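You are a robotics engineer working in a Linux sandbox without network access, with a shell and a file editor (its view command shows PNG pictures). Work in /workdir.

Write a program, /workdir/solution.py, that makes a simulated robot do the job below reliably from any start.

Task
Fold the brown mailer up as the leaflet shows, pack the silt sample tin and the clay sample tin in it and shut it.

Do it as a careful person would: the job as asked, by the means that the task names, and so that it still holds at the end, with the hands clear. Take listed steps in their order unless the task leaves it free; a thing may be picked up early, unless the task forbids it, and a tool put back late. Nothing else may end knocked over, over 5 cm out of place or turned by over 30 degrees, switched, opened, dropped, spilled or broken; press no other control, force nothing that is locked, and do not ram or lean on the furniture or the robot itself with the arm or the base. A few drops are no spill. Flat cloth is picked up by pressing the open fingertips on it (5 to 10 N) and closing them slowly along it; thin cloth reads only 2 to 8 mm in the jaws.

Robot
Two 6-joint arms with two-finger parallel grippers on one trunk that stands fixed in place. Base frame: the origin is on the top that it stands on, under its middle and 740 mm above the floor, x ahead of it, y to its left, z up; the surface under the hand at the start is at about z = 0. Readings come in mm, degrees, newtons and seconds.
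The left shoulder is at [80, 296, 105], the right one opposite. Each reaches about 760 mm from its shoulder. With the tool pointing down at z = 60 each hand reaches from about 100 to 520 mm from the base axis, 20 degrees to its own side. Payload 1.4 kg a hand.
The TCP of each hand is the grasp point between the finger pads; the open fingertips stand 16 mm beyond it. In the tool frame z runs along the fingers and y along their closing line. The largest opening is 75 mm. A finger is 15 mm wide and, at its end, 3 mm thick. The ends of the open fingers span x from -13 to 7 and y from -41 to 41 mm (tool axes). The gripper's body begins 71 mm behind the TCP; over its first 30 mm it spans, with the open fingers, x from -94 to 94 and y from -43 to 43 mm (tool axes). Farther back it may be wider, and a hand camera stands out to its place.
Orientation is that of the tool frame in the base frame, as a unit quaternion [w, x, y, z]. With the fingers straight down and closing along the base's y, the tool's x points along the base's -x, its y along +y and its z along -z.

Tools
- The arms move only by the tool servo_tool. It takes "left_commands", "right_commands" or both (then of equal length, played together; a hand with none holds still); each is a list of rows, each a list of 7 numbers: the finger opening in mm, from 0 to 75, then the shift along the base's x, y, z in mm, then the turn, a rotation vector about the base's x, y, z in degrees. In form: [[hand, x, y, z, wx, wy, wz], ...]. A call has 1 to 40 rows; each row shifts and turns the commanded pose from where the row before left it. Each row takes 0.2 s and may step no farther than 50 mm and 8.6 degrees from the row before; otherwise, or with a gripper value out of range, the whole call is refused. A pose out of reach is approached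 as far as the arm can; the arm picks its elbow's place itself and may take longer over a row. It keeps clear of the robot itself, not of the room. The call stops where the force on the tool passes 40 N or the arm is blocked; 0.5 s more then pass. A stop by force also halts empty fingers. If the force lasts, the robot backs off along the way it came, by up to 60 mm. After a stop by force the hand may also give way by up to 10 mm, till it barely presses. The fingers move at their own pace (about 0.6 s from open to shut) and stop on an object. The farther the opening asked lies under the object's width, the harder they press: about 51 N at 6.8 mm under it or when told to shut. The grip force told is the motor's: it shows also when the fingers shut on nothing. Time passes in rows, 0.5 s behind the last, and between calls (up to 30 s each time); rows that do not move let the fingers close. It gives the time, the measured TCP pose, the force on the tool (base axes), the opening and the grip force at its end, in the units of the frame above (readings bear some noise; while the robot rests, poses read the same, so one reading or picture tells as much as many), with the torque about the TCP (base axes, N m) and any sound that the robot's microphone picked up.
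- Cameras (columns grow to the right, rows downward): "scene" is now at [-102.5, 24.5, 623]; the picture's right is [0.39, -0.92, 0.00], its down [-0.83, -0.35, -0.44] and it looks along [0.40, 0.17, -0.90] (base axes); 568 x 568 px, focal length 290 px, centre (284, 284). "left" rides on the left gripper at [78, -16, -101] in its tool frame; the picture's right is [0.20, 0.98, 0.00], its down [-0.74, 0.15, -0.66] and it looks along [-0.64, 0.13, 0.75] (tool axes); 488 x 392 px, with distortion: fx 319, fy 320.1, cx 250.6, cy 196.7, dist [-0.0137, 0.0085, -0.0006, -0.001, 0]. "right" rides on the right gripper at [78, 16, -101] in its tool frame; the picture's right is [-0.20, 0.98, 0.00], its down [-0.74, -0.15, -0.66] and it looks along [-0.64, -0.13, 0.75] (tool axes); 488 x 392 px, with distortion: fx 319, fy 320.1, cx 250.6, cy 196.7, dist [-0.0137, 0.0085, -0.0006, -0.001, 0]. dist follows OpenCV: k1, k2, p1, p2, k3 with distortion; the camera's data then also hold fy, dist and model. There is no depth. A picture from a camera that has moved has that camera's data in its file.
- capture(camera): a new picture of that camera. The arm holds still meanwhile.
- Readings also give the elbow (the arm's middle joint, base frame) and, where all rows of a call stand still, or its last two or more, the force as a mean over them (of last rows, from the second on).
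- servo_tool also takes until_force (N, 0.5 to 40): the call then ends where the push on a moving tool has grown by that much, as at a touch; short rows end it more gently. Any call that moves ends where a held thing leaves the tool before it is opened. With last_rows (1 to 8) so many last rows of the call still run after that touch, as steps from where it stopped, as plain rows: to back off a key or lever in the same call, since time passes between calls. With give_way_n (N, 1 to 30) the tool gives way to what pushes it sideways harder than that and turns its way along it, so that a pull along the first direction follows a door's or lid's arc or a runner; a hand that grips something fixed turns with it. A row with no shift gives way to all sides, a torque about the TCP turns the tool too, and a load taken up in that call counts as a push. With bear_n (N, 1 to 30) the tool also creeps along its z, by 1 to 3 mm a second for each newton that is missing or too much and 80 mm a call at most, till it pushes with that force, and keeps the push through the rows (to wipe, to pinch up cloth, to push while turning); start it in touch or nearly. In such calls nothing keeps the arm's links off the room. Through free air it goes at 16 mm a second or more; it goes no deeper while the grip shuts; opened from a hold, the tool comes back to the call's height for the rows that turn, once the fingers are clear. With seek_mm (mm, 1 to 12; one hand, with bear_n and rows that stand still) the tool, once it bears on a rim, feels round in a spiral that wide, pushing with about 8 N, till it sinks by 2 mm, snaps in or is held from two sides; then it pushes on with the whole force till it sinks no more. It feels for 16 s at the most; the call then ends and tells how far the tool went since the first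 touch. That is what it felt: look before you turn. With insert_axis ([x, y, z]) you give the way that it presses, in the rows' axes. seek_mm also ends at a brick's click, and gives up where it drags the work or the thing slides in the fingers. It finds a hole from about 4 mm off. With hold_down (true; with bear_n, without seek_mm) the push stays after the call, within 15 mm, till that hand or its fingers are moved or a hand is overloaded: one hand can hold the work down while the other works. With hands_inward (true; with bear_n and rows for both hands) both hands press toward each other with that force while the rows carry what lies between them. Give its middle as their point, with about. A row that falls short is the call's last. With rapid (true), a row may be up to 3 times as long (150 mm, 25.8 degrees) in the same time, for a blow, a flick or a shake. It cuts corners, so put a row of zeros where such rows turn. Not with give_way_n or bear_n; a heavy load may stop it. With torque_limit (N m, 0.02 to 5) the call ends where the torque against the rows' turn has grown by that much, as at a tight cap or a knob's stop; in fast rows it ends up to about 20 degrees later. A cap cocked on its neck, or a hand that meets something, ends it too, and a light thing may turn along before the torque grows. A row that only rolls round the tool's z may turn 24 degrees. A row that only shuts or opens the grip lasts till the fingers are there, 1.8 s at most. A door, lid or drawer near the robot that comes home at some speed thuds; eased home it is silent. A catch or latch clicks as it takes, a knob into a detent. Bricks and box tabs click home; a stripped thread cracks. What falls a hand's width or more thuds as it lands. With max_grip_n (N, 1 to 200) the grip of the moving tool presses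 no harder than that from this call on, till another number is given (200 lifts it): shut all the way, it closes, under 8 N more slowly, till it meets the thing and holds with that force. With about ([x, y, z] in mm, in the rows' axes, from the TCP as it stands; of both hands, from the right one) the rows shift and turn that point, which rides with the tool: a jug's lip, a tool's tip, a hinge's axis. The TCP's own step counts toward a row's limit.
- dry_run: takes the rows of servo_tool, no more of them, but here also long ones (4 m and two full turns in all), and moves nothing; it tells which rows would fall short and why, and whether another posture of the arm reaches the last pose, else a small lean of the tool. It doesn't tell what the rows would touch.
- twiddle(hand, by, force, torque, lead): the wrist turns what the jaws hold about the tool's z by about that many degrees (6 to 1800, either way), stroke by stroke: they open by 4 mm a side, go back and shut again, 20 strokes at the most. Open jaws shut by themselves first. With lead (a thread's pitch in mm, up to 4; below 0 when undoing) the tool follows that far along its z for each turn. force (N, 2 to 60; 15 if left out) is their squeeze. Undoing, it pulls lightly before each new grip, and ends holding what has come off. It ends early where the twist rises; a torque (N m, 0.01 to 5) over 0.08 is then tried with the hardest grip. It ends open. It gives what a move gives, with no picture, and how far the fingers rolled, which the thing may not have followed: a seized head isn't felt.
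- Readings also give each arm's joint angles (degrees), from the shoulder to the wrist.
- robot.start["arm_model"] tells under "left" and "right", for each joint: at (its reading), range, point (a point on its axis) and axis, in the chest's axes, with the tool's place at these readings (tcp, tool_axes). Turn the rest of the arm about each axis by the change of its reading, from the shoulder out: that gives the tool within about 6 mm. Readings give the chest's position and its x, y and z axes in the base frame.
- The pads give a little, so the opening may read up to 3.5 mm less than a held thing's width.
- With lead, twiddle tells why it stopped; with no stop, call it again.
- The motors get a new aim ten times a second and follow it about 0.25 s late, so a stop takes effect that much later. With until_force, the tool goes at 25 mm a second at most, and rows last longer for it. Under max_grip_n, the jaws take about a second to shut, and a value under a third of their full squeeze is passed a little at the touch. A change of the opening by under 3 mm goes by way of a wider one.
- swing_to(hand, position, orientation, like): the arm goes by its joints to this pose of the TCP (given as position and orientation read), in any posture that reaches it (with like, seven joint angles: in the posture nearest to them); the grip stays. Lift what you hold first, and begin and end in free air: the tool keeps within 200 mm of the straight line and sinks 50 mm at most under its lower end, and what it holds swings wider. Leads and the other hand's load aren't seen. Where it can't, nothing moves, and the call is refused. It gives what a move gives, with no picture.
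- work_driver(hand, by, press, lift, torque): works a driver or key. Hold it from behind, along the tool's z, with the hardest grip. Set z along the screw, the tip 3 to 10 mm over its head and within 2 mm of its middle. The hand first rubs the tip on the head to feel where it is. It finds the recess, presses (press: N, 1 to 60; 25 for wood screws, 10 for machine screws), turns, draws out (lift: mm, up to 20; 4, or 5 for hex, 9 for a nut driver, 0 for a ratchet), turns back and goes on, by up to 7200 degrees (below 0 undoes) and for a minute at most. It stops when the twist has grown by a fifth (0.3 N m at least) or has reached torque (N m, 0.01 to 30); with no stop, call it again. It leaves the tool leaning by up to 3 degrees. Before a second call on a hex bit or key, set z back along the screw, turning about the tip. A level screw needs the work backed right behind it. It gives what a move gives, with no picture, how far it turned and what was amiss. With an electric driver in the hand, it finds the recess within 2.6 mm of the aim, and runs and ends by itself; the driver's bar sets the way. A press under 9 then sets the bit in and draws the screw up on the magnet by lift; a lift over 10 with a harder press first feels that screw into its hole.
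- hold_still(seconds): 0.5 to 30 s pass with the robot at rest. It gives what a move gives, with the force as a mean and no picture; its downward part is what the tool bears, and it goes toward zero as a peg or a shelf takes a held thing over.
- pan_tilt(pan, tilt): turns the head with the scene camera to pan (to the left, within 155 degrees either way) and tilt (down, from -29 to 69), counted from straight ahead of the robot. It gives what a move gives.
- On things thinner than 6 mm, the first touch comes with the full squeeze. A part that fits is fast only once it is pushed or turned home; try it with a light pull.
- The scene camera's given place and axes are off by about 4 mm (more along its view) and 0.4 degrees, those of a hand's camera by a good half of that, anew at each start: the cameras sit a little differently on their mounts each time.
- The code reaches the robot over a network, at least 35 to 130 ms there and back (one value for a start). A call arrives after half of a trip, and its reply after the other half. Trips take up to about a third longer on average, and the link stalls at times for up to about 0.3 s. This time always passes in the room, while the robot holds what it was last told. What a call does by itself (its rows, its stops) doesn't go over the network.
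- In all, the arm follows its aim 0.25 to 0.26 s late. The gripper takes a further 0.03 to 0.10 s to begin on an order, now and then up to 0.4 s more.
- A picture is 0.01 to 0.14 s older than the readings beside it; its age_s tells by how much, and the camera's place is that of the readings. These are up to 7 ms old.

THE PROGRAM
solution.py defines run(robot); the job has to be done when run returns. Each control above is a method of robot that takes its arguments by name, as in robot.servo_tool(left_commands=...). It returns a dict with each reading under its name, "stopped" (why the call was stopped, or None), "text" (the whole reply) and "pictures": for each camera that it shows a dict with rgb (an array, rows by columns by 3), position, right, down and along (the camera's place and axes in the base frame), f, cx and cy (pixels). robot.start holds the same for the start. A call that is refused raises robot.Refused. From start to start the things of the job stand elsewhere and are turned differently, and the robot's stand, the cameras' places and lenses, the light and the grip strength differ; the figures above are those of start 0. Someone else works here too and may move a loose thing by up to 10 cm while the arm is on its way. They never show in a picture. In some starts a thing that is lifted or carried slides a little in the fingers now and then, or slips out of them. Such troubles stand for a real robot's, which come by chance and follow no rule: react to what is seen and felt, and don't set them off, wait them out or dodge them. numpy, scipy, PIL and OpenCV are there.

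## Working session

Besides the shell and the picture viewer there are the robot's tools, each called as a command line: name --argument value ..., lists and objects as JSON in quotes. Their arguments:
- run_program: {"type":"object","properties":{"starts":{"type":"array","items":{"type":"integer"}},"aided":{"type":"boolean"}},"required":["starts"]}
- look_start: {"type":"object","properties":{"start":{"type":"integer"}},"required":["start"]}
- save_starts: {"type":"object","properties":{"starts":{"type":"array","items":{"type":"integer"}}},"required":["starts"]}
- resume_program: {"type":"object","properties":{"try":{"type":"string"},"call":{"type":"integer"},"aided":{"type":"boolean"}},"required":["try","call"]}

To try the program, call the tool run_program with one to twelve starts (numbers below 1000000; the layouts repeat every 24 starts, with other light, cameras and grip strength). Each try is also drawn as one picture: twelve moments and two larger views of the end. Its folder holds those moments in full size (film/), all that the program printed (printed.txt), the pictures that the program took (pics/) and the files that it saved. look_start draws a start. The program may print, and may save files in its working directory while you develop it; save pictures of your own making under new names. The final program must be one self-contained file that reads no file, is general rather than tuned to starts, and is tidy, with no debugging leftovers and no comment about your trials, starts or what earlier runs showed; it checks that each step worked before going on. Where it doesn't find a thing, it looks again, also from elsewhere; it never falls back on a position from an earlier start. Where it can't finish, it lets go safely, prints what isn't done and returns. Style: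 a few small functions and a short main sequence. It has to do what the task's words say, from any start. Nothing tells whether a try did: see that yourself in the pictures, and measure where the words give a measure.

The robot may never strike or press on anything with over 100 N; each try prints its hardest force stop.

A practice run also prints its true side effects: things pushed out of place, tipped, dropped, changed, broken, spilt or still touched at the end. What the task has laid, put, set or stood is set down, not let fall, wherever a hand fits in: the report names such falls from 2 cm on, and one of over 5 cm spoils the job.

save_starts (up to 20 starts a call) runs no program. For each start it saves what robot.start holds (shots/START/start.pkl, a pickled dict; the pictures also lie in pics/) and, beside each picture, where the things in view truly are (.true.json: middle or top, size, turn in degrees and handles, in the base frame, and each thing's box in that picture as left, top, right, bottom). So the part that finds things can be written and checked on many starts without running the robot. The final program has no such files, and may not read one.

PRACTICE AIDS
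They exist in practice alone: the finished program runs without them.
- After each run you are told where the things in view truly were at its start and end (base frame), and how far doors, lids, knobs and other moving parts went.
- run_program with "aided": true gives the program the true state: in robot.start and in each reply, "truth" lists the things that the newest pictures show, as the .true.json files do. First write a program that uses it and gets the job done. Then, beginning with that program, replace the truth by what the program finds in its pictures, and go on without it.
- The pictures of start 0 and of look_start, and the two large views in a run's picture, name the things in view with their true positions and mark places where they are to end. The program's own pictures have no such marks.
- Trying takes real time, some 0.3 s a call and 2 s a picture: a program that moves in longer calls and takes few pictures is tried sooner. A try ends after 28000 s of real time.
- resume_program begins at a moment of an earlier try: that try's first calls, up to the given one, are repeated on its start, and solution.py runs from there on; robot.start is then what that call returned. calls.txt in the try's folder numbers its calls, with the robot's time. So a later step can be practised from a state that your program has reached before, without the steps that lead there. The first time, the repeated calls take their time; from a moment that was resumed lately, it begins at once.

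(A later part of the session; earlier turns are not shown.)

```bash
cd /workdir; cat dev/card.py; cat dev/coll.py; cat dev/mock.py; grep -n "^def \|^[A-Z_]* *=" dev/design.py
```

```text
from coll import *
# name: parent, hinge point, outward direction, polygon
PAN={'b':(None,None,None,[(-88,-54),(88,-54),(88,54),(-88,54)]),
'fw':('b',(0,-54),(0,-1),[(-85,-108.5),(85,-108.5),(85,-54),(-85,-54)]),
'bw':('b',(0,54),(0,1),[(-85,54),(85,54),(85,109),(-85,109)]),
'l':('bw',(0,108.9),(0,1),[(-77,109),(77,109),(77,213.6),(-77,213.6)]),
'tf':('l',(0,213.6),(0,1),[(-72,213.6),(72,213.6),(72,245),(56,262),(-56,262),(-72,245)])}
for k,s in (('l',-1),('r',1)):
    m=lambda P,t=1:[(s*u,t*v) for u,v in P][::s*t]
    ear=[(85,56),(133,56),(133,90),(109,105),(85,106.5)]
    PAN.update({k+'fe':('fw',(85*s,0),(s,0),m(ear,-1)),k+'be':('bw',(85*s,0),(s,0),m(ear)),k+'lw':('l',(77*s,0),(s,0),m([(77,109.5),(95,119),(120,152),(120,186),(77,205)])),
     k+'ow':('b',(88.3*s,0),(s,0),m([(88.3,-54.3),(143.3,-54.3),(143.3,54.3),(88.3,54.3)])),k+'wt':(k+'ow',(143.3*s,0),(s,0),m([(143.3,-50.5),(150.2,-50.5),(150.2,50.5),(143.3,50.5)])),
     k+'iw':(k+'wt',(150.2*s,0),(s,0),m([(150.2,-50.5),(202,-48),(202,48),(150.2,50.5)]))})
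def panels(A):
    T={'b':(np.eye(3),np.zeros(3))}
    for n,(par,c,d,_) in PAN.items():
        if par: c=np.array([*c,1.5]); R=rot(np.cross([*d,0],Z),A.get(n,0)); Rp,tp=T[par]; T[n]=(Rp@R,tp+Rp@(c-R@c))
    return T
def sdf(P,A,skip=()):
    out={}
    for n,(R,t) in panels(A).items():
        if n in skip: continue
        L=(P-t)@R; V=np.array(PAN[n][3],float); E=np.roll(V,-1,0)-V; D=L[:,None,:2]-V; s=np.clip((D*E).sum(2)/(E*E).sum(1),0,1)
        d=np.linalg.norm(D-s[...,None]*E,axis=2).min(1); d[(E[:,0]*D[...,1]-E[:,1]*D[...,0]>=0).all(1)]=0
        out[n]=np.hypot(d,L[:,2]-1.5)-1.5
    return out
import functools
@functools.cache
def cloud(h,g):
    """points and radii of the hand in the tool frame"""
    P=[]
    for z in np.arange(14,-63,-6.):
        x0=np.interp(-z,[-14,11,50,62],[-4.5,-28,-55,-70]); t=np.interp(-z,[-14,11,50,62],[2.6,7,22,25])
        P+=[(x,y*(g/2+k),z,0) for x in np.linspace(x0,6.5,int((6.5-x0)/8)+2) for y in(1,-1) for k in(0,t)]
    P+=[(x,y,z,0) for x in np.linspace(-94,7,13) for y in np.linspace(-43,43,11) for z in(-62,-74,-85)]
    S=np.array([(-44,0,-100,30),(-44,0,-135,32),(-44,0,-166,35),(86,-18,-110,20),(65,-15,-108,10),(45,-12,-108,10),(25,-10,-108,10),(5,-8,-108,10)],float); S[:,1]*=SIDE[h]
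    return np.r_[np.array(P),S]
def clear(h,p,R,g,A,skip=(),tipfree=22):
    """p,R: tcp in the mailer frame"""
    C=cloud(h,g); C=C[C[:,2]<14-tipfree]; P=p+C[:,:3]@R.T; D=sdf(P,A,skip); D['table']=P[:,2]
    return {n:((d-C[:,3]).min(),C[(d-C[:,3]).argmin(),:3].round().astype(int).tolist()) for n,d in D.items()}
if __name__=='__main__': print(np.c_[LK,SF].round()[LK>=4], MF[:5].round())
from lib import *
def links(h,q):
    s=SIDE[h]; R=rot(Z,-s*q[0]); p=np.array([60,300*s,105.])+R@[20,0,0]; R1=R@rot(Y,q[1]); p2=p+R1@Z*L1; R2=R1@rot(Y,q[2]); p3=p2+R2@rot(Y,-A2)@Z*L2
    R3=R2@rot(Y,q[3]); p4=p3+R3@Z*L3; R4=R3@rot(X,-s*(q[4]-90)); R5=R4@rot(Z,-s*q[5]); M=np.diag([1,s,1.])
    return np.array([[60,300*s,0],p,p,p2,p3,p4,p4+R5@TOFF]),np.array([M,R@M,R1@M,R2@M,R3@M,R4@M,R5@M])
S0=[(0,0,0,20,45),(0,0,-60,-10,35),(0,0,60,-10,35),(0,0,0,55,40),(1,0,0,0,50)]+[(2,0,0,z,36) for z in (50,100,150,200)]+[(2,0,0,264,50),(3,-50,0,10,42)]+[(3,-60,0,z,33) for z in (60,110,160,205)]+[(4,0,0,0,42),(4,-20,0,35,35),(4,-65,0,73,35),(4,-40,0,73,35),(5,0,0,0,35),(5,0,0,35,32)]+[(6,-44,0,-100,33),(6,-75,20,-68,24),(6,-75,-20,-68,24),(6,-15,20,-68,24),(6,-15,-20,-68,24),(6,-45,0,-45,22),(6,-15,0,-38,22),(6,-12,0,-12,15),(6,0,0,8,8),(6,86,-18,-110,22),(6,45,-12,-108,10),(6,10,-8,-108,10)]
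S0=np.array(S0,float); LK=S0[:,0].astype(int)
MAST=np.array([(0,0,25,42)]+[(-z*.2,0,z,27) for z in range(70,600,40)],float)
OWN=np.array([[a>=4 and b<=2 for b in LK] for a in LK]); MOV=LK>=2
def spheres(h,q,S):
    P,R=links(h,q); return P[LK]+np.einsum('nij,nj->ni',R[LK],S[:,:3])
try: SF,MF=pickle.load(open('/workdir/dev/coll.pkl','rb'))
except Exception: pass
def gaps(Q):
    C={h:spheres(h,q,SF) for h,q in Q.items()}; d=lambda a,ra,b,rb:np.linalg.norm(a[:,None]-b[None],axis=2)-ra[:,None]-rb[None]; r=SF[:,3]; o={}
    for h in C: o[h]=min(d(C[h],r,C[h],r)[OWN].min(),d(C[h][MOV],r[MOV],MF[:,:3],MF[:,3]).min())
    if len(C)==2: o['both']=d(C['left'],r,C['right'],r).min()
    return o
if __name__=='__main__':
    import re,glob
    from scipy.optimize import minimize
    from collections import Counter
    D=sum([pickle.load(open(f,'rb')) for f in glob.glob('/workdir/runs/*/dry.pkl')],[]); A=[];why=Counter()
    for Q,q0,t in D:
        n=len(list(Q.values())[0]); f=sorted((int(a),b) for a,b in re.findall(r'\(row (\d+): ([^;]*)',t)); k=f[0][0]-1 if f else n
        if f: why[f[0][1]]+=1
        def add(i,y):
            L=[links(h,Q[h][i] if h in Q else q0[h]) for h in H]; A.append(([l[0] for l in L],[l[1] for l in L],y))
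        if f and 'meet' in f[0][1] and k>=7: add(k,-1)
        for i in (k-1,k-3):
            if i>=6: add(i,1)
    print(why); P=np.array([a[0] for a in A])[:,:,LK]; R=np.array([a[1] for a in A])[:,:,LK]; y=np.array([a[2] for a in A]); n=len(LK); m=len(MAST)
    I,J=np.nonzero(OWN); mi,mj=np.nonzero(np.outer(MOV,np.ones(m))); bi,bj=np.nonzero(np.outer(LK>=2,LK>=0))
    I,J=np.r_[I,I+n,mi,mi+n,bi],np.r_[J,J+n,mj+2*n,mj+2*n,bj+n]
    x0=np.r_[S0[:,1:].ravel(),MAST.ravel()]; N=np.arange(len(y))
    def world(x):
        S=x[:4*n].reshape(n,4); M=x[4*n:].reshape(m,4); C=(P+np.einsum('ahnij,nj->ahni',R,S[:,:3])).reshape(len(y),2*n,3)
        return np.concatenate([C,np.broadcast_to(M[:,:3],(len(y),m,3))],1),np.r_[S[:,3],S[:,3],M[:,3]]
    x=x0.copy()
    for rnd in range(4):
        C,r=world(x); K=np.array([np.argsort(np.linalg.norm(c[I]-c[J],axis=1)-r[I]-r[J])[:14] for c in C]); i,j=I[K],J[K]
        def f(x):
            C,r=world(x); v=C[N[:,None],i]-C[N[:,None],j]; L=np.linalg.norm(v,axis=2); d=L-r[i]-r[j]; w=np.exp(-(d-d.min(1)[:,None])/1.); g=d.min(1)-np.log(w.sum(1)); w/=w.sum(1)[:,None]
            z=-y*g/2.5; wt=np.where(y<0,2,1); l=np.logaddexp(0,z); dg=wt*-y/2.5/(1+np.exp(-z))/(1+l/3); G=np.zeros_like(C); gr=np.zeros(len(r)); u=(dg[:,None]*w)
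            np.add.at(G,(N[:,None],i),u[...,None]*v/L[...,None]); np.add.at(G,(N[:,None],j),-u[...,None]*v/L[...,None]); np.add.at(gr,i,-u); np.add.at(gr,j,-u)
            gS=np.c_[np.einsum('ahnij,ahni->nj',R,G[:,:2*n].reshape(-1,2,n,3)),gr[:n]+gr[n:2*n]]; gM=np.c_[G[:,2*n:].sum(0),gr[2*n:]]; f.g=g
            return (wt*3*np.log1p(l/3)).sum()+((x-x0)**2).sum()/200,np.r_[gS.ravel(),gM.ravel()]+(x-x0)/100
        x=minimize(f,x,jac=True,method='L-BFGS-B',options=dict(maxiter=120)).x; f(x)
        print('hit',np.percentile(f.g[y<0],[50,90,97,100]),'free',np.percentile(f.g[y>0],[0,1,3,10]))
    S=x[:4*n].reshape(n,4); M=x[4*n:].reshape(m,4); pickle.dump((S,M),open('/workdir/dev/coll.pkl','wb')); print(np.c_[LK,S].round().astype(int).tolist(),M.round().astype(int).tolist())
def worst(h,q):
    C=spheres(h,q,SF); r=SF[:,3]; d=np.linalg.norm(C[:,None]-C[None],axis=2)-r[:,None]-r[None]; d[~OWN]=999; i,j=np.unravel_index(d.argmin(),d.shape)
    e=np.linalg.norm(C[:,None]-MF[None,:,:3],axis=2)-r[:,None]-MF[None,:,3]; e[~MOV]=999; k,l=np.unravel_index(e.argmin(),e.shape)
    return ('own',round(d[i,j]),int(i),int(j),'mast',round(e[k,l]),int(k),int(l))
import sys,runpy,os
sys.path.insert(0,'/workdir/dev')
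from coll import *
def hull(h,g):
    s=SIDE[h]; P=[(x,y*(g/2+t),z) for y in(1,-1) for x,t,z in((-28,7,-11),(7,7,-11),(-55,22,-50),(7,25,-52))]
    return np.array(P+[(x,y,z) for x in(-94,7) for y in(-43,43) for z in(-62,-80)]+[(86+a,-18*s+b,-110+c) for a in(-15,15) for b in(-15,15) for c in(-15,15)])
class Mock:
    class Refused(Exception): pass
    mock=True
    def __init__(s,st,cmd=None):
        s.start=st; s.r={k:v for k,v in st.items() if k[:4] in('left','righ','cloc')}; s.p=cmd or {h:(np.array(st[h+'_position']),q2R(st[h+'_orientation'])) for h in H}; s.n=0; s.g={h:75 for h in H}; s.t=0
    def reply(s):
        s.n+=1; r=dict(s.r,text='',stopped=None,pictures={c:None for c in('scene','left','right')},clock=s.t); r['pictures']={}
        for h,(p,R) in s.p.items():
            q=Rot.from_matrix(R).as_quat(); j=ik(h,p,R)[0]; r[h+'_position']=p; r[h+'_orientation']=[q[3],*q[:3]]; r[h+'_joint angles']=np.insert(j,2,0); r[h+'_finger_gap']=s.g[h]
        return r
    def servo_tool(s,**kw):
        rows={h:kw[h+'_commands'] for h in H if h+'_commands' in kw}; W={}
        for k in range(len(list(rows.values())[0])):
            for h,v in rows.items():
                r=np.array(v[k]); assert np.linalg.norm(r[1:4])<=50 and np.linalg.norm(r[4:])<=8.6,r; p,R=s.p[h]; s.p[h]=(p+r[1:4],Rv(r[4:])@R); s.g[h]=r[0]
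            I={h:ik(h,*s.p[h]) for h in H}; G=gaps({h:I[h][0] for h in H}); s.t+=.2
            for h in H: G['joint '+h]=I[h][1]+5; G['table '+h]=(s.p[h][0]+hull(h,s.g[h])@s.p[h][1].T)[:,2].min()+8
            for a,v in G.items():
                if v<8 and v<W.get(a,(99,))[0]: W[a]=(round(float(v),1),k)
        s.t+=.6
        if W: print('  MOCK call',s.n+1,W)
        return s.reply()
    def capture(s,camera): r=s.reply(); r['pictures']={camera:{}}; return r
    def __getattr__(s,n): return lambda **kw:s.reply()
if __name__=='__main__':
    os.chdir('/tmp'); import json,io,contextlib
    if len(sys.argv)>2:
        e=[e for e in pickle.load(open(f'/workdir/runs/{sys.argv[1]}/log.pkl','rb')) if e['n']==int(sys.argv[2])][-1]
        m=Mock({**e['state'],'clock':0,'truth':list(e['known'].values())},dict(e['cmd'])); m.n=e['n']
    else:
        st=pickle.load(open(f'/workdir/shots/{sys.argv[1]}/start.pkl','rb')); st['truth']=json.load(open(f'/workdir/shots/{sys.argv[1]}/pics/000_scene.true.json'))['things']; m=Mock(st)
    f=io.StringIO()
    try:
        with contextlib.redirect_stdout(f): runpy.run_path('/workdir/solution.py')['run'](m)
    finally: print('\n'.join(l for l in f.getvalue().split('\n') if 'MOCK' in l or 'unreach' in l),'\nmock time',round(m.t),'calls',m.n)
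7:def place(h,w,pos):
9:def margins(pos,ways,A0,leaf=395):
25:def score(M): return min(v[0]*{'j':1.5,'c':2}.get(k[0],1) for k,v in M.items())
26:def brief(M,lim=25): return ' '.join(f'{k}={v}' for k,v in M.items() if v[0]<lim).replace(', ',',')
27:def scan(f,top=4,**P):
32:def D(a): return np.array([np.cos(np.radians(a)),np.sin(np.radians(a)),0])
33:def flip(name,c,az,L,roll,side=0,end=25,N=11):
39:COF=np.array([0,51.5,0])
40:def run_way(x,h,ws,dz=0,split=True,**kw):
47:def reach(x,ws):
50:def up(x,hs=H,z=45):
52:def push(x,h,e,n,dist,lean=18,deep=4):
61:def slide(x,h,p,to,N=10,lean=15):
67:def do_flip(x,h,ws,hold=8,split=True):
69:def do_pin(x,h,w,N=16,F=None):
71:def hi(w,z=45): return W(w.p+Z*z,w.R,w.g)
72:READY=np.array([20,-28,112,70,90,0.])
73:def angles_now(x):
79:def transit_margin(x,h,Q,g):
86:def reach(x,ws):
98:def do_pin(x,h,w,N=20,F=(0,0,0)):
105:def over(name,c,az,L,roll,t0,side=0,l0=12,l1=25,r=.7,N=6,end=140):
113:def backway(u,roll,l0,l1,side=0,N=7,r=100):
120:def lidpt(u,r,t,off=4): return np.array([u,54,1.5])+(D(90)*np.cos(np.radians(t))+Z*np.sin(np.radians(t)))*r+(D(90)*np.sin(np.radians(t))-Z*np.cos(np.radians(t)))*off
121:def lidn(t): return -D(90)*np.sin(np.radians(t))+Z*np.cos(np.radians(t))
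122:def wingway(roll,lean,az1,lean1,az0=0,r=114):
126:def rearway(az,l0,l1,side,N=6,roll=180,u=88,r=110,s=1):
135:def padoff(R,d,g):
138:def rearway(l0,l1,s1,N=5,roll=-90,u=92,r=112,s=1,g=50,az1=24,u1=100):
147:def rearway2(az,l0,l1,side,t0=8,N=4,roll=180,u=90,r=110,s=1):
157:def rearway2(az,l0,l1,side,N=4,roll=180,u=98,r=118,s=1,h0=6):
165:def lidway(roll,l0,l1,az0,az1,r=85,u=62,t0=46):
170:def lidway(az,l0,l1,s0,s1,roll=180,u=83,t0=46,r=100,h=14):
176:def prise(name,c,az,L,roll,N,g=0,l0=1,k=.35,side=0,ts=(8,14,20,25,30,35,40,45,50,55),T=3):
180:def earway(name,roll,az,l0,l1,r=33,z=30,wall=80,end=140,F=3):
188:def earpt(name,t,wall,q=33,z=28,o=4.5):
191:def ear(name,ts,O0,O1,wall=80,F=(2,3),q=33,z=28,res=None,out=(0,0,50)):
199:def rollway(s,v,l,c,side=(0,0),g=42,t0=20,l0=None):
210:MX=np.diag([-1.,1,1])
211:def mir(w):
215:def O(a,l,c): return aim(a,l,c-a)
216:def lift(x,h,z=90):
218:def carry(x,h,goal,u=30):
222:def grab(x,h,goal,u=-35,N=15,l=30):
228:def rollway(v=-10,l=38,l0=10,s0=35,s1=20,g=42):
236:def tilt(x,h,p,R,dz,a,N=0):
238:def rollway(v=-10,l=38,l0=12,s0=32,s1=15,g=42):
246:def grab(x,h,u=-35,l=30,z=28,off=8):
250:def carry(x,h,p,R,goal,N=15):
253:def let_go(x,h,g=40):
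255:def tumble(x,h,p,R,a,N=5):
259:def rollway(v=-10,l=38,l0=15,s0=30,s1=15,g=42):
267:def rollway(v=-10,l=38,l0=15,s0=30,s1=15,g=42):
275:PARK=[20,0,80,70,90,0]
276:def ear(name,ts,O0,O1,wall=88,F=(2,3),q=36,z=22,res=None,into=(30,0,30),out=(0,0,50),gap=14):
283:def lidway(az=5,l0=3,l1=5,s0=25,s1=18,roll=180,u=76,t0=44,h=14):
289:def move_tin(x,h,c,to):
292:def stroke(x,h,ws,hold=10,k=3):
294:def rollway(v=-10,l=38,l0=15,s0=30,s1=15,g=42):
302:def opt(f,lo,hi_,n=150,m=300,seed=0,x0=None,top=3):
311:def nudge(a=70,b=94,u=78,r=45):
315:def margins(pos,ways,A0,leaf=395,near=None):
324:def ear(name,ts,O0,O1,wall=87,F=(2,3),q=38,z=22,into=(30,0,30),out=(0,0,50),gap=14):
331:def wingturn(es,L,roll,w=20,z=118,g=44,name='rlw'):
336:def turn(x,h,ws,hold=5,k=None):
340:def S(h,ws): return ws if h=='right' else mir(ws)
341:def SP(h,p): return p if h=='right' else (p[0],-p[1],-180-p[2])
342:def oth(h): return H[1-H.index(h)]
343:def rollway(v=-6,l=38,l0=15,s0=30,s1=15,g=42):
350:def clickway():
352:def click(x,h):
356:def withdraw(x,h,d=70):
358:def ears(x,h,wing=False):
364:def side(x,h):
```

```bash
cd /workdir; sed -n '1,112p;157,164p;176,179p;210,217p;246,258p;275p;283,368p' dev/design.py; cat dev/kin.py dev/cal.py
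```

```text
from exp import *
import coll,card,itertools
class W:
    """waypoint of one hand: tip place, tool axes, opening, force; A: panel angles then; skip: panels it is meant to touch"""
    def __init__(s,p,R,g=0,F=None,A=None,skip=(),step=6): s.p=np.array(p,float); s.R=R; s.g=g; s.F=F; s.A=A or {}; s.skip=skip; s.step=step
    def t(s): return (s.p,s.R,s.g,s.F)
def place(h,w,pos):
    Rm=rot(Z,pos[2] if len(pos)>2 else -90); R=Rm@w.R; return ik(h,np.array([*pos[:2],0])+Rm@w.p-R@TIP,R)
def margins(pos,ways,A0,leaf=395):
    """ways {h:[W]}; the shorter list stays at its last"""
    n=max(map(len,ways.values())); M={}; A=dict(A0)
    def put(k,v,i,*e):
        if v<M.get(k,(999,))[0]: M[k]=(round(float(v)),i,*e)
    for i in range(n):
        ws={h:w[min(i,len(w)-1)] for h,w in ways.items()}; Q={}
        for w in ws.values(): A.update(w.A)
        for h,w in ws.items():
            q,m=place(h,w,pos); Q[h]=q; put('j'+h[0],m,i,int(np.minimum(q-LO,HI-q).argmin()))
            for k,(d,at) in card.clear(h,w.p-w.R@TIP,w.R,round(w.g),A,w.skip).items(): put('c'+h[0],d,i,k,at)
            C=coll.spheres(h,q,coll.S0[:,1:]); put('leaf',((leaf+.364*C[:,2]-C[:,0])*.94-coll.S0[:,4]+999*(C[:,2]>300)).min(),i)
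            up=(coll.LK>=2)&(coll.LK<6); Rm=rot(Z,pos[2] if len(pos)>2 else -90); D=card.sdf((C[up]-[*pos[:2],0])@Rm,A); D['table']=C[up,2]
            for k,d in D.items(): put('arm',(d-coll.S0[up,4]).min(),i,h,k)
        for k,v in coll.gaps(Q).items(): put('s'+k[0],v,i)
    return M
def score(M): return min(v[0]*{'j':1.5,'c':2}.get(k[0],1) for k,v in M.items())
def brief(M,lim=25): return ' '.join(f'{k}={v}' for k,v in M.items() if v[0]<lim).replace(', ',',')
def scan(f,top=4,**P):
    R=[]
    for v in itertools.product(*P.values()):
        kw=dict(zip(P,v)); M=f(**kw); R.append((score(M),kw,M))
    for s,kw,M in sorted(R,key=lambda r:-r[0])[:top]: print(s,kw,brief(M))
def D(a): return np.array([np.cos(np.radians(a)),np.sin(np.radians(a)),0])
def flip(name,c,az,L,roll,side=0,end=25,N=11):
    c=np.array([*c,0.]); d=D(az); rad=lambda t:d*np.cos(np.radians(t))+Z*np.sin(np.radians(t)); R=lambda t:rot(d,side)@aim(az,1+(end-1)*min(t,120)/120,roll); k=(name,)
    w=[W(c+d*(L+8)+Z*45,R(0)),W(c+d*(L+8),R(0)),W(c+d*(L+2.5)-Z*2.5,R(0),0,-N*d,skip=k,step=2)]
    w+=[W(c+rad(t)*(L+2)-Z*.5,R(t),0,-N*f*rad(t)+3*rad(t+90),{name:t},k,3) for t,f in((8,1),(20,1),(35,.85),(50,.6))]
    w+=[W(c+Z*1.5+rad(t)*L*r+rad(t-90)*4,R(t),0,f*rad(t+90)-n*rad(t),{name:t},k,4) for t,r,f,n in((72,.8,3,2),(95,.68,4,0),(120,.68,4,0),(140,.68,7,0))]
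    return w+[W(c+Z*1.5+rad(t)*L*r+rad(t-90)*4,R(120),A={name:t},skip=k,step=10) for t,r in((120,.7),(95,.85))]+[W(c+d*10+Z*(L+18),R(60),A={name:80},step=20)]
COF=np.array([0,51.5,0])
def run_way(x,h,ws,dz=0,split=True,**kw):
    b=x.b; rows=[]
    for w in ws:
        new=b.line(h,[x.cmd(h,w.p+[0,0,dz],w.R,w.g,w.F)],w.step); keep=b.cmd[h],b.grip[h]
        if split: b.play({h:new},**kw); x.show(h,' '.join(f'{k}:{v}' for k,v in w.A.items()))
        else: rows+=[(keep,new)]; b.cmd[h]=new[-1][:2]; b.grip[h]=w.g
    if rows: b.cmd[h],b.grip[h]=rows[0][0]; b.play({h:sum((r[1] for r in rows),[])},**kw); x.show(h)
def reach(x,ws):
    for h in ws: x.b.mem['bias'+h]=0
    x.b.play({h:x.b.jline(h,*x.cmd(h,w.p,w.R,w.g)) for h,w in ws.items()})
def up(x,hs=H,z=45):
    x.b.play({h:x.b.line(h,[(x.b.pose(h)[0]+[0,0,5],x.b.pose(h)[1]),(x.b.pose(h)[0]+[0,0,z],)]) for h in hs})
def push(x,h,e,n,dist,lean=18,deep=4):
    e=np.array([*e,0.]); n=D(n); r=e-COF; w=np.cross(r,n)[2]/123**2; v=n+w*np.cross(Z,r); w/=np.linalg.norm(v); v=unit(v)
    P=[e-n*3]; K=int(dist/10)+1
    for k in range(K): P.append(P[-1]+rot(Z,np.degrees(w*dist*(k+.5)/K))@v*dist/K)
    m=unit(P[-1]-P[0]); az=np.degrees(np.arctan2(m[1],m[0])); S=e-n*12; a=np.degrees(w*dist)
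    R=choose2(x,{h:[(abs(da)*.2,(da,roll),[(p,ray(az+da,lean,roll)) for p in (S,P[-1],S+Z*45,P[-1]+Z*45)]) for da in (0,-30,30) for roll in range(0,360,30)]})[h][0][1]
    reach(x,{h:W(S+Z*45,R)}); z=land(x,{h:(S[:2],R)})[h]
    x.path(h,[(p+Z*(z-deep*min(1,k/2)-1),R,0,m*3-Z*2) for k,p in enumerate(P)],5); x.show(h); print('  wanted',P[-1])
    o=x.o+x.R@(P[-1]-rot(Z,a)@P[0]); goal=[*o[:2],rv(x.R)[2]+a]; up(x,[h]); x.b.snap('scene'); print('  expected',np.array(goal)); x.sync(goal); x.b.angles()
def slide(x,h,p,to,N=10,lean=15):
    p=np.array([*p,3.]); d=x.R.T@(np.array([*to,0])-x.o); m=unit(d); az=np.degrees(np.arctan2(m[1],m[0]))
    R=choose2(x,{h:[(abs(da)*.2,(da,roll),[(w,ray(az+da,lean,roll)) for w in (p,p+d,p+Z*45,p+d+Z*45)]) for da in (0,-30,30) for roll in range(0,360,30)]})[h][0][1]
    reach(x,{h:W(p+Z*45,R)}); z=land(x,{h:(p[:2],R)},3)[h]; p[2]=z; F=-Z*N+m*(N*.5+2)
    x.path(h,[(p,R,0,F),(p+d,R,0,F)],6); x.show(h); print('  wanted',p+d)
    up(x,[h]); x.b.snap('scene'); x.sync([*to,rv(x.R)[2]]); x.b.angles()
def do_flip(x,h,ws,hold=8,split=True):
    z=land(x,{h:(ws[1].p[:2],ws[1].R)})[h]; run_way(x,h,ws[2:-3],z,split); x.b.call('hold_still',seconds=hold); x.show(h,'held'); run_way(x,h,ws[-3:],z,False)
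def do_pin(x,h,w,N=16,F=None):
    z=land(x,{h:(w.p[:2],w.R)},3)[h]; x.path(h,[([*w.p[:2],z],w.R,0,N*(w.R[:,2] if F is None else np.array(F,float)))]); x.show(h,'pin')
def hi(w,z=45): return W(w.p+Z*z,w.R,w.g)
READY=np.array([20,-28,112,70,90,0.])
def angles_now(x):
    if not hasattr(x,'A'): x.A={}
    if not mock(x):
        for n,t in x.b.truth.items():
            if 'now' in t: x.A[''.join(w[0] for w in n.split())]=t['now']
    return x.A
def transit_margin(x,h,Q,g):
    o=H[1-H.index(h)]; qo=ik(o,*x.b.cmd[o])[0]; A=angles_now(x); m=[]; w=[]
    for a,c in zip(Q,Q[1:]):
        for t in np.linspace(0,1,int(np.abs(c-a).max()/7)+2):
            q=a+(c-a)*t; G=coll.gaps({h:q,o:qo}); p,R=true_tool(h,*fk(h,q),x.th[h]); cl=card.clear(h,x.R.T@(p-x.o),x.R.T@R,round(g),A,tipfree=-1); cl['table']=(cl['table'][0]-22,)
            C=coll.spheres(h,q,coll.S0[:,1:]); m.append([G[h],G['both'],min(v[0] for v in cl.values())+5,((395+.364*C[:,2]-C[:,0])*.94-coll.S0[:,4]+999*(C[:,2]>300)+999*(np.abs(C[:,1])>280)).min()])
    m=np.array(m); return (m-np.minimum(12,np.minimum(m[0],m[-1])-1)).min(0)
def reach(x,ws):
    for h,w in ws.items():
        x.b.mem['bias'+h]=0; q0=ik(h,*x.b.cmd[h])[0]; q1=ik(h,*x.cmd(h,w.p,w.R,w.g)[:2])[0] if isinstance(w,W) else np.array(w,float); g=w.g if isinstance(w,W) else x.b.grip[h]; best=None
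        back=lambda q,k:np.r_[q[0],q[1:4]+k*(READY[1:4]-q[1:4]),q[4:]]; mid=lambda q:np.r_[READY[:4],q[4:]]
        for i,V in enumerate(([],[back((q0+q1)/2,.5)],[back(q0,.6),back(q1,.6)],[back(q0,1),back(q1,1)],[back(q0,1),mid(q0),mid(q1),back(q1,1)],[mid(q0),mid(q1)])):
            Q=[q0,*V,q1]; m=transit_margin(x,h,Q,g)
            if best is None or m.min()>best[0].min(): best=(m,Q,i)
            if m.min()>=0: break
        if best[0].min()<0: print('  MOCK transit',h,x.b.n+1,best[0],best[2])
        rows=[]; keep=x.b.cmd[h]
        for q in best[1][1:]: rows+=x.b.jline(h,*fk(h,q),g); x.b.cmd[h]=rows[-1][:2]
        x.b.cmd[h]=keep; x.b.play({h:rows})
def do_pin(x,h,w,N=20,F=(0,0,0)):
    z=land(x,{h:(w.p[:2],w.R)},3)[h]; p=x.tip(h); p[2]=z; F=np.array(F,float)-N*Z
    for k in range(3):
        x.path(h,[(p,w.R,0,F)]); f=-x.spring(h)[2]
        if f>N-3 or mock(x): break
        p=x.tip(h); p[2]=z=z-(N-f)/3
    x.show(h,'pin')
def over(name,c,az,L,roll,t0,side=0,l0=12,l1=25,r=.7,N=6,end=140):
    """second stroke: from under the raised edge to the hard stop"""
    c=np.array([*c,0.]); d=D(az); rad=lambda t:d*np.cos(np.radians(t))+Z*np.sin(np.radians(t)); lean=lambda t:np.interp(t,[t0,110],[l0,l1]); R=lambda t:rot(d,side)@aim(az,lean(t),roll); k=(name,)
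    h0=L*np.sin(np.radians(t0)); tip=lambda t,h:c+rad(t)*L-Z*(h-1)+d*(2.6+h*np.tan(np.radians(10-lean(t))))
    w=[W(c+d*(L+12)+Z*45,R(0),A={name:t0}),W(c+d*(L+12)+Z*1,R(0)),W(tip(t0,h0),R(t0),0,-N*d*.7,skip=k,step=3)]
    w+=[W(tip(t,h),R(t),0,-N*f*rad(t)+3*rad(t+90),{name:t},k,3) for t,h,f in (((t0+50)/2,h0,1),(50,max(h0,12),.8),(70,L*(1-r),.3))]
    w+=[W(c+Z*1.5+rad(t)*L*r+rad(t-90)*4,R(t),0,f*rad(t+90),{name:t},k,4) for t,f in((95,4),(120,5),(end,8))]
    return w+[W(c+Z*1.5+rad(t)*L*q+rad(t-90)*4,R(120),A={name:t},skip=k,step=10) for t,q in((120,r),(95,.85))]+[W(c+d*10+Z*(L+18),R(60),A={name:80},step=20)]
def rearway2(az,l0,l1,side,N=4,roll=180,u=98,r=118,s=1,h0=6):
    """lifts lid and back wall by the rear edge of a wing that stands a little off the table"""
    L=205-(u-77)*1.06*19/43-54; n=np.array([.4*s,.915]); k=('rlw','llw'); A=lambda t:{'bw':t}; rad=lambda t:D(90)*np.cos(np.radians(t))+Z*np.sin(np.radians(t))
    R=lambda t:rot(Y,s*np.interp(t,[0,45],[side[0],side[1]]))@aim(90-s*az,np.interp(t,[0,45,90],[l0,l1,l1]),roll); pt=lambda t,q,uu=u:np.array([uu*s,54,0])+rad(t)*q+rad(t+90)*7; N_=lambda t:X*n[0]+rad(t)*n[1]
    w=[W(pt(0,L+18)+Z*45,R(0)),W(pt(0,L+18)-Z*7,R(0)),W(pt(0,L+5)-Z*h0,R(0),0,-(N+1)*N_(0),skip=k,step=3)]
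    w+=[W(pt(t,L-1)-Z*h+D(90)*5,R(t),0,-N*f*N_(t)+1.3*rad(t+90)+Z*2*(t<60),A(t),k,4) for t,f,h in((8,1,h0),(18,1,h0),(30,.9,h0),(42,.6,h0),(55,.3,h0+1),(70,0,11),(85,0,18))]
    k+=('l',); w+=[W(lidpt(uu*s,q,t,o),R(t),0,f*rad(t+90),A(t),k,6) for t,q,uu,f,o in((100,r,u-5,2,2),(120,r-10,u-18,2,5),(140,r-20,u-28,4,6))]
    return w
def prise(name,c,az,L,roll,N,g=0,l0=1,k=.35,side=0,ts=(8,14,20,25,30,35,40,45,50,55),T=3):
    c=np.array([*c,0.]); d=D(az); rad=lambda t:d*np.cos(np.radians(t))+Z*np.sin(np.radians(t)); R=lambda t:rot(d,side)@aim(az,l0-k*t,roll); kk=(name,)
    Wp=lambda p,t,*a,**kw:W(p+(padoff(R(t),d,g) if g else d*2.5),R(t),g,*a,**kw)
    return [Wp(c+d*(L+6)+Z*45,0),Wp(c+d*(L+6),0),Wp(c+d*L-Z*2,0,-N*d,skip=kk,step=2)]+[Wp(c+rad(t)*L-Z*.5,t,-N*rad(t)+T*rad(t+90),{name:t},kk,2) for t in ts]
MX=np.diag([-1.,1,1])
def mir(w):
    if isinstance(w,list): return [mir(a) for a in w]
    sw=lambda n:n if len(n)<3 else {'r':'l','l':'r'}[n[0]]+n[1:]
    return W(MX@w.p,MX@w.R@np.diag([1,-1,1.]),w.g,None if w.F is None else MX@w.F,{sw(k):v for k,v in w.A.items()},tuple(map(sw,w.skip)),w.step)
def O(a,l,c): return aim(a,l,c-a)
def lift(x,h,z=90):
    p=x.tip(h); R=x.R.T@true_tool(h,*x.b.pose(h),x.th[h])[1]; g=x.b.grip[h]; x.path(h,[(p+Z*4,R,g),([*p[:2],z],R,g)],15)
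def grab(x,h,u=-35,l=30,z=28,off=8):
    R=O(180,l,180); p=np.array([u,-54,z*1.]); w=[W(p+[-55*np.tan(np.radians(l))*.4,-off,55],R,56),W(p+[0,-off,0],R,56,step=12),W(p+[0,-2,0],R,0)]
    if h=='right': w=mir(w)
    reach(x,{h:w[0]}); x.path(h,[a.t() for a in w[1:]]+[w[-1].t()]*4,12); x.show(h,f"gap {x.b.r[h+'_finger_gap']}"); return w[-1].p+[0,2,0],w[-1].R
def carry(x,h,p,R,goal,N=15):
    Rg=x.R.T@rot(Z,goal[2]); og=x.R.T@(np.array([*goal[:2],0])-x.o)
    x.path(h,[(og+Rg@p+Z*2,Rg@R,0)],12); x.path(h,[(og+Rg@p,Rg@R,0,-Z*N)],12); x.b.snap('scene'); x.sync(goal); x.show(h)
def let_go(x,h,g=40):
    p=x.tip(h); R=x.R.T@true_tool(h,*x.b.pose(h),x.th[h])[1]; x.path(h,[(p,R,x.b.grip[h])]+[(p,R,g)]*3+[(p-R[:,2]*30+Z*40,R,g)],15)
def tumble(x,h,p,R,a,N=5):
    s=1 if h=='right' else -1; c=np.array([88.3*s,0,0]); at=lambda t:(c+rot(Y,s*t)@(p-c),rot(Y,s*t)@R,0,-Z*N)
    for t in (a/3,a*2/3,a): x.path(h,[at(t-a*2/9),at(t-a/9),at(t)],8); x.show(h,f'roll {t:.0f}')
    x.b.snap('scene'); x.b.call('hold_still',seconds=5); x.path(h,[at(t) for t in np.linspace(a,0,8)],8); x.show(h)
PARK=[20,0,80,70,90,0]
def lidway(az=5,l0=3,l1=5,s0=25,s1=18,roll=180,u=76,t0=44,h=14):
    L=148; R=lambda t:rot(Y,np.interp(t,[90,130],[s0,s1]))@aim(90-az,np.interp(t,[46,100],[l0,l1]),roll); A=lambda t:{'bw':t}; k=('l','rlw','bw'); e=lambda t,o=5:lidpt(u,L,t,0)-Z*h+D(90)*o
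    w=[W(e(t0,25)+[45,0,20],R(0),A=A(t0)),W(e(t0,20),R(0),step=12)]
    w+=[W(e(t),R(t),0,lidn(t)*f,A(t),k,6) for t,f in((t0,0),(65,1.5),(85,2.5))]
    w+=[W(lidpt(uu,q,t,4),R(t),0,lidn(t)*f,A(t),k,s) for t,q,uu,f,s in((100,126,u-5,2.5,6),(120,100,u-15,3,6),(128,70,u-20,3,6),(131,46,u-20,4,6),(141,46,u-20,10,2),(152,46,u-20,18,2))]
    return w+[W(lidpt(uu,q,t,5),R(t),A=A(max(t,90)),skip=k,step=8) for t,q,uu in((135,50,u-20),(122,100,u-10),(102,126,u),(78,135,u+3))]+[W(lidpt(145,135,78),R(72),step=15)]
def move_tin(x,h,c,to):
    T=lambda p:x.R.T@(np.array(p,float)-x.o); R=x.R.T@O(0,0,180)
    reach(x,{h:W(T([*c,60]),R,75)}); x.path(h,[(T([*c,8]),R,75)]+[(T([*c,8]),R,0)]*4+[(T([*c,30]),R,0),(T([*to,30]),R,0),(T([*to,8]),R,0)]+[(T([*to,8]),R,75)]*3+[(T([*to,70]),R,75)],15)
def stroke(x,h,ws,hold=10,k=3):
    reach(x,{h:ws[0]}); run_way(x,h,ws[1:-k-2],0,False); run_way(x,h,ws[-k-2:-k]); x.b.call('hold_still',seconds=hold); x.show(h); run_way(x,h,ws[-k:],0,False)
def rollway(v=-10,l=38,l0=15,s0=30,s1=15,g=42):
    """right side: from under the raised edge up, over and down between the jaws"""
    k=('row','rwt','riw'); A=lambda o,t:{k[0]:o,k[1]:min(t,90),k[2]:max(t-90,0)}
    def w(u,z,side,lean,F,a,gg=0,mid=False,skip=k,step=6):
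        R=rot(Y,side)@aim(-90,lean,0); return W(np.array([u,v,z])+(0 if mid else padoff(R,-X,gg)),R,gg,F,a,skip,step)
    return [w(215,50,s0,l0,None,A(33,0),skip=()),w(195,28,s0,l0,None,A(33,0),skip=(),step=12),w(170,36,s0,l0,None,A(35,0)),
      w(152,55,s0,(l0+l)/2,[-1,0,0],A(46,5)),w(130,68,s0,l,[-2,0,0],A(60,10)),w(110,76,(s0+s1)/2,l,[-2,0,0],A(75,10),g/3),w(92,82,s1,l,[-2,0,0],A(88,10),g*2/3),
      w(74,82,s1/2,l,[-2,0,0],A(90,35),g),w(63,72,0,l,[-2,0,-1],A(90,65),g)]+[w(84,z,0,l,[0,0,-f],A(90,t),gg,True,k+('rfe','rbe'),4) for z,gg,f,t in((52,g,3,105),(36,g,3,135),(27,g*.62,2,160),(22,16,0,170),(20,11,0,180))]
def opt(f,lo,hi_,n=150,m=300,seed=0,x0=None,top=3):
    """random search, then local steps; f(params)->margins"""
    g=np.random.default_rng(seed); lo,hi_=np.array(lo,float),np.array(hi_,float); S=lambda M:-np.log(sum(np.exp(-v[0]*{'j':1.5,'c':2}.get(k[0],1)/4) for k,v in M.items()))*4
    P=[np.round(lo+(hi_-lo)*g.random(len(lo))) for _ in range(n)]+[np.array(p,float) for p in x0 or []]; R=sorted(((S(f(*p)),tuple(p)) for p in P),reverse=True)[:top]
    for s,p in R:
        for i in range(m//top):
            c=np.round(np.clip(p+(hi_-lo)*g.normal(size=len(lo))*.09*(1-.8*i*top/m)*(g.random(len(lo))<.5),lo,hi_)); t=S(f(*c))
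            if t>s: s,p=t,c
        print(round(s),[int(a) for a in p],brief(f(*p)))
def nudge(a=70,b=94,u=78,r=45):
    R=O(0,35,-120); k=('bw','l','rlw')
    return [W(lidpt(150,r,a,12)+Z*20,R),W(lidpt(u+25,r,a,10),R,step=12),W(lidpt(u,r,a,8),R,skip=k,step=12)]+[W(lidpt(u,r,t,5),R,0,lidn(t)*2,{'bw':min(t,92)},k,4) for t in (85,b)]+[W(lidpt(u,r,a+5,10),R,skip=k),W(lidpt(150,r,a,12)+Z*20,R,step=15)]
_m0=margins
def margins(pos,ways,A0,leaf=395,near=None):
    M=_m0(pos,ways,A0,leaf)
    if near:
        A=dict(A0); d=[]
        for i,w in enumerate(ways['right']):
            A.update(w.A)
            if near in w.skip: d.append((round(card.clear('right',w.p-w.R@TIP,w.R,round(w.g),A,tipfree=20)[near][0]*3+8),i))
        M['t']=min(d)
    return M
def ear(name,ts,O0,O1,wall=87,F=(2,3),q=38,z=22,into=(30,0,30),out=(0,0,50),gap=14):
    def R(t):
        a,l,c=(np.interp(t,[ts[0],ts[-1]],[i,j]) for i,j in zip(O0,O1)); return aim(a,l,c-a)
    at=lambda t,o=4.5:earpt(name,t,wall,q,z,o); k=(name,); t0=ts[0]; res=ts[-1]*.57
    w=[W(at(t0,gap+6)[0]+into,R(t0),A={name:t0}),W(at(t0,gap)[0],R(t0),step=12)]
    w+=[W(at(t)[0],R(t),0,at(t)[1]*F[t>=ts[-1]],{name:t},k,5) for t in ts]
    return w+[W(at(t)[0],R(t),A={name:max(t,res)},skip=k,step=8) for t in((ts[-1]+res)/2,res-14)]+[W(at(res-14)[0]+out,R(res-14),step=15)]
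def wingturn(es,L,roll,w=20,z=118,g=44,name='rlw'):
    R=lambda e:aim(-e,L,roll); P=lambda e:np.array([77,54,z])+D(-e)*w; k=(name,); e0=es[0]
    ws=[W(P(e0)-R(e0)[:,2]*55,R(e0),g,A={name:e0}),W(P(e0),R(e0),g,step=12),W(P(e0),R(e0),0,skip=k)]
    for a,b in zip(es,es[1:]): ws+=[W(P(e),R(e),0,A={name:e},skip=k) for e in np.linspace(a,b,int(abs(b-a)/25)+2)[1:]]
    e=es[-1]; return ws+[W(P(e),R(e),24,skip=k),W(P(e)-R(e)[:,2]*55,R(e),24,step=12)]
def turn(x,h,ws,hold=5,k=None):
    reach(x,{h:ws[0]}); x.path(h,[ws[1].t()]+[ws[2].t()]*5,12); x.show(h,f"gap {x.b.r[h+'_finger_gap']}")
    E=[list(w.A.values())[0] for w in ws[3:-2]]; k=4+int(np.argmax(np.abs(np.array(E)-list(ws[0].A.values())[0])))
    run_way(x,h,ws[3:k],0,False); x.b.call('hold_still',seconds=hold); x.show(h); run_way(x,h,ws[k:-2],0,False); x.path(h,[ws[-2].t()]*3+[ws[-1].t()],12); x.show(h)
def S(h,ws): return ws if h=='right' else mir(ws)
def SP(h,p): return p if h=='right' else (p[0],-p[1],-180-p[2])
def oth(h): return H[1-H.index(h)]
def rollway(v=-6,l=38,l0=15,s0=30,s1=15,g=42):
    k=('row','rwt','riw'); A=lambda o,t:{k[0]:o,k[1]:min(t,90),k[2]:max(t-90,0)}
    def w(u,z,side,lean,F,a,gg=0,mid=False,skip=k,step=6,v=v):
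        R=rot(Y,side)@aim(-90,lean,0); return W(np.array([u,v,z])+(0 if mid else padoff(R,-X,gg)),R,gg,F,a,skip,step)
    return [w(215,50,s0,l0,None,A(33,0),skip=()),w(195,28,s0,l0,None,A(33,0),skip=(),step=12),w(170,36,s0,l0,None,A(35,0)),
      w(152,55,s0,(l0+l)/2,[-1,0,0],A(46,5)),w(130,68,s0,l,[-2,0,0],A(60,10)),w(110,76,(s0+s1)/2,l,[-2,0,0],A(75,10),g/3),w(92,82,s1,l,[-2,0,0],A(88,10),g*2/3),
      w(74,82,s1/2,l,[-2,0,0],A(90,35),g),w(63,72,0,l,[-2,0,-1],A(90,65),g)]+[w(u,z,0,l,[0,0,-f],A(90,t),gg,True,k+('rfe','rbe'),4,vv) for u,z,gg,f,t,vv in((84,52,g,3,105,v),(82,36,g,3,135,v),(78,22,40,1,150,0),(76,11,38,0,155,0))]
def clickway():
    R=aim(-90,38,0); return [W([u,0,z],R,g) for u,z,g in((78,11,27),(80,14,21),(82,17,15),(84,22,9),(84,10,9),(84,14,0),(84,14,30),(84,-20,75,)[:0] or (84,40,30))]
def click(x,h):
    ws=S(h,clickway()); b=x.b
    for w in ws[:4]: x.path(h,[w.t()]*3)
    x.show(h,str(b.r[h+'_finger_gap'])); x.path(h,[ws[4].t()],2); x.show(h,str(b.r[h+'_finger_gap'])); x.path(h,[ws[5].t()]*4); x.show(h); x.path(h,[ws[6].t()]*3); x.show(h)
def withdraw(x,h,d=70):
    p=x.tip(h); R=x.R.T@true_tool(h,*x.b.pose(h),x.th[h])[1]; x.path(h,[(p-R[:,2]*d*.6+Z*d*.4,R,x.b.grip[h])],12)
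def ears(x,h,wing=False):
    K=dict(into=(20,0,25),out=(25,0,30)); b=x.b
    stroke(x,h,S(h,ear('rbe',(-28,10,50,95),(14,37,-77),(-2,53,-109),z=22,**K)),1); b.snap(h); x.sync()
    stroke(x,h,S(h,ear('rbe',(45,90,125,158),(-36,38,22),(-25,39,57),z=27,**K))); b.snap(h); x.sync()
    stroke(x,h,S(h,ear('rfe',(-28,20,70,115,147),(-5,18,103),(13,49,18),z=34,**K))); b.snap('scene'); b.angles()
    if wing: turn(x,h,S(h,wingturn((22,-35,-3),45,0)))
def side(x,h):
    o=oth(h); b=x.b
    p,R=grab(x,h,-25,0); carry(x,h,p,R,SP(h,(225,0,-62)),5); tumble(x,h,p,R,62); let_go(x,h)
    ws=S(h,rollway()); reach(x,{h:ws[0]}); b.snap('scene'); x.sync(); p,R=grab(x,o,-40,30); x.path(o,[(p,R,0,-Z*15)]); b.snap('scene'); b.angles(); x.sync()
    reach(x,{h:ws[0]}); run_way(x,h,ws[1:7],0,False); run_way(x,h,ws[7:10],0,False); run_way(x,h,ws[10:],0,False); click(x,h); withdraw(x,h); b.snap('scene'); b.angles()
import numpy as np
from scipy.spatial.transform import Rotation as Rot
def q2R(q): return Rot.from_quat([q[1],q[2],q[3],q[0]]).as_matrix()
def rot(axis,deg):
    a=np.asarray(axis,float); return Rot.from_rotvec(a/np.linalg.norm(a)*np.radians(deg)).as_matrix()
def unit(a):
    a=np.asarray(a,float); return a/np.linalg.norm(a)
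X,Y,Z=np.eye(3)
SIDE={'left':1,'right':-1}
L1,L2,A2=264.0,252.24,13.76
L3=73.5; TOFF=np.array([44.2,0,166.5])
LO=np.array([-148,-88,2,-88,2,-118.]); HI=np.array([173,118,175,88,178,118.])
def frames(h,q):
    """q: six joint readings. returns joint points, axes, tcp, R"""
    s=SIDE[h]
    R=rot(Z,-s*q[0]); p0=np.array([60,300*s,64.]); P=[p0];A=[-s*Z]
    p=p0+R@np.array([20,0,41.]); P.append(p);A.append(R@Y)
    R1=R@rot(Y,q[1]); p=p+R1@Z*L1; P.append(p);A.append(R@Y)
    R2=R1@rot(Y,q[2]); p=p+R2@rot(Y,-A2)@Z*L2; P.append(p);A.append(R@Y)
    R3=R2@rot(Y,q[3]); p=p+R3@Z*L3; P.append(p);A.append(-s*R3@X)
    R4=R3@rot(X,-s*(q[4]-90)); P.append(p);A.append(-s*R4@Z)
    R5=R4@rot(Z,-s*q[5])
    return np.array(P),np.array(A),p+R5@TOFF,R5
def fk(h,q): return frames(h,q)[2:]
def ik(h,p,R):
    s=SIDE[h]; W=p-R@TOFF; d=W[:2]-[60,300*s]; yaw=np.degrees(np.arctan2(d[1],d[0]))
    Rl=rot(Z,-yaw)@R; z=Rl[:,2]
    a=np.degrees(np.arcsin(np.clip(-z[1],-1,1))); pit=np.degrees(np.arctan2(z[0],z[2]))
    if pit<-45: pit+=360
    M=(rot(Y,pit)@rot(X,a)).T@Rl; roll=np.degrees(np.arctan2(M[1,0],M[0,0]))
    r=np.hypot(*d)-20-L3*np.sin(np.radians(pit)); zz=W[2]-105-L3*np.cos(np.radians(pit))
    D=np.hypot(r,zz); c=(D*D-L1*L1-L2*L2)/(2*L1*L2)
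    e=np.arccos(np.clip(c,-1,1))
    sh=np.degrees(np.arctan2(r,zz)-np.arctan2(L2*np.sin(e),L1+L2*np.cos(e)))
    el=np.degrees(e)+A2
    q=np.array([-s*yaw,sh,el,pit-sh-el,90-s*a,-s*roll])
    m=min((q-LO).min(),(HI-q).min())
    if c>0.97: m=min(m,(0.97-c)*100)
    return q,m
def six(j): j=np.array(j,float); return j[[0,1,3,4,5,6]]
def tool(z,x):
    z=unit(z); x=np.asarray(x,float); x=unit(x-z*(x@z)); return np.column_stack([x,np.cross(z,x),z])
CAMP={'left':np.array([78,-16,-101.]),'right':np.array([78,16,-101.])}
from flat import *
def grav(h,q):
    P,A,p,R=frames(h,q)
    M=[((P[1]+P[2])/2,1.4,1),((P[2]+P[3])/2,1.0,2),((P[3]+P[4])/2,.45,3),(P[4]+R[:,2]*20,.4,4),(P[4]+R[:,2]*90+R[:,0]*10,.7,5)]
    return np.array([sum(np.cross(c-P[j],-Z*m*9.81e-3)@A[j] for c,m,k in M if k>=j) for j in range(6)])
def true_tool(h,p,R,th):
    q=ik(h,p,R)[0]; p0,R0=fk(h,q+th[:6]+np.r_[0,th[17:21],0]*grav(h,q)); B=Rv(np.r_[th[15:17],0]); o=np.array([60,300*SIDE[h],0])
    return o+th[12:15]+B@(p0-o),B@R0
def true_cam(h,c,p,R,th):
    pt,Rt=true_tool(h,p,R,th); d=dict(c); d['position']=pt+Rt@(R.T@(np.array(c['position'])-p)+th[6:9]); T=Rt@Rv(th[9:12])@R.T
    for k in('right','down','along'): d[k]=T@c[k]
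    return d,T
def read_for(h,p,R,th):
    a,A=p,R
    for _ in range(4):
        t,T=true_tool(h,a,A,th); a=a+p-t; A=R@T.T@A
    return a,A
if __name__=='__main__':
    D=pickle.load(open('/tmp/D.pkl','rb')); TH={}
    for h in H:
        E=[d for d in D if d['h']==h and d['n']>60 and d['st']==18]
        def f(th):
            o=[]
            for d in E:
                c,T=true_cam(h,d['c'],*epose(d,h),th); o.append(np.linalg.cholesky(np.linalg.inv(d['cov'])).T@(np.r_[c['position']-d['c']['position'],rv(T)]-d['x']))
            return np.r_[np.concatenate(o)/4,(th-np.r_[np.zeros(17),.1,.1,.6,.6])/np.r_[[3]*6,[2]*3,[.3]*3,[8]*3,1,1,.1,.1,.3,.5]]
        TH[h]=least_squares(f,np.zeros(21),method='lm').x; print(TH[h])
    pickle.dump(TH,open('/workdir/dev/th18.pkl','wb'))
```

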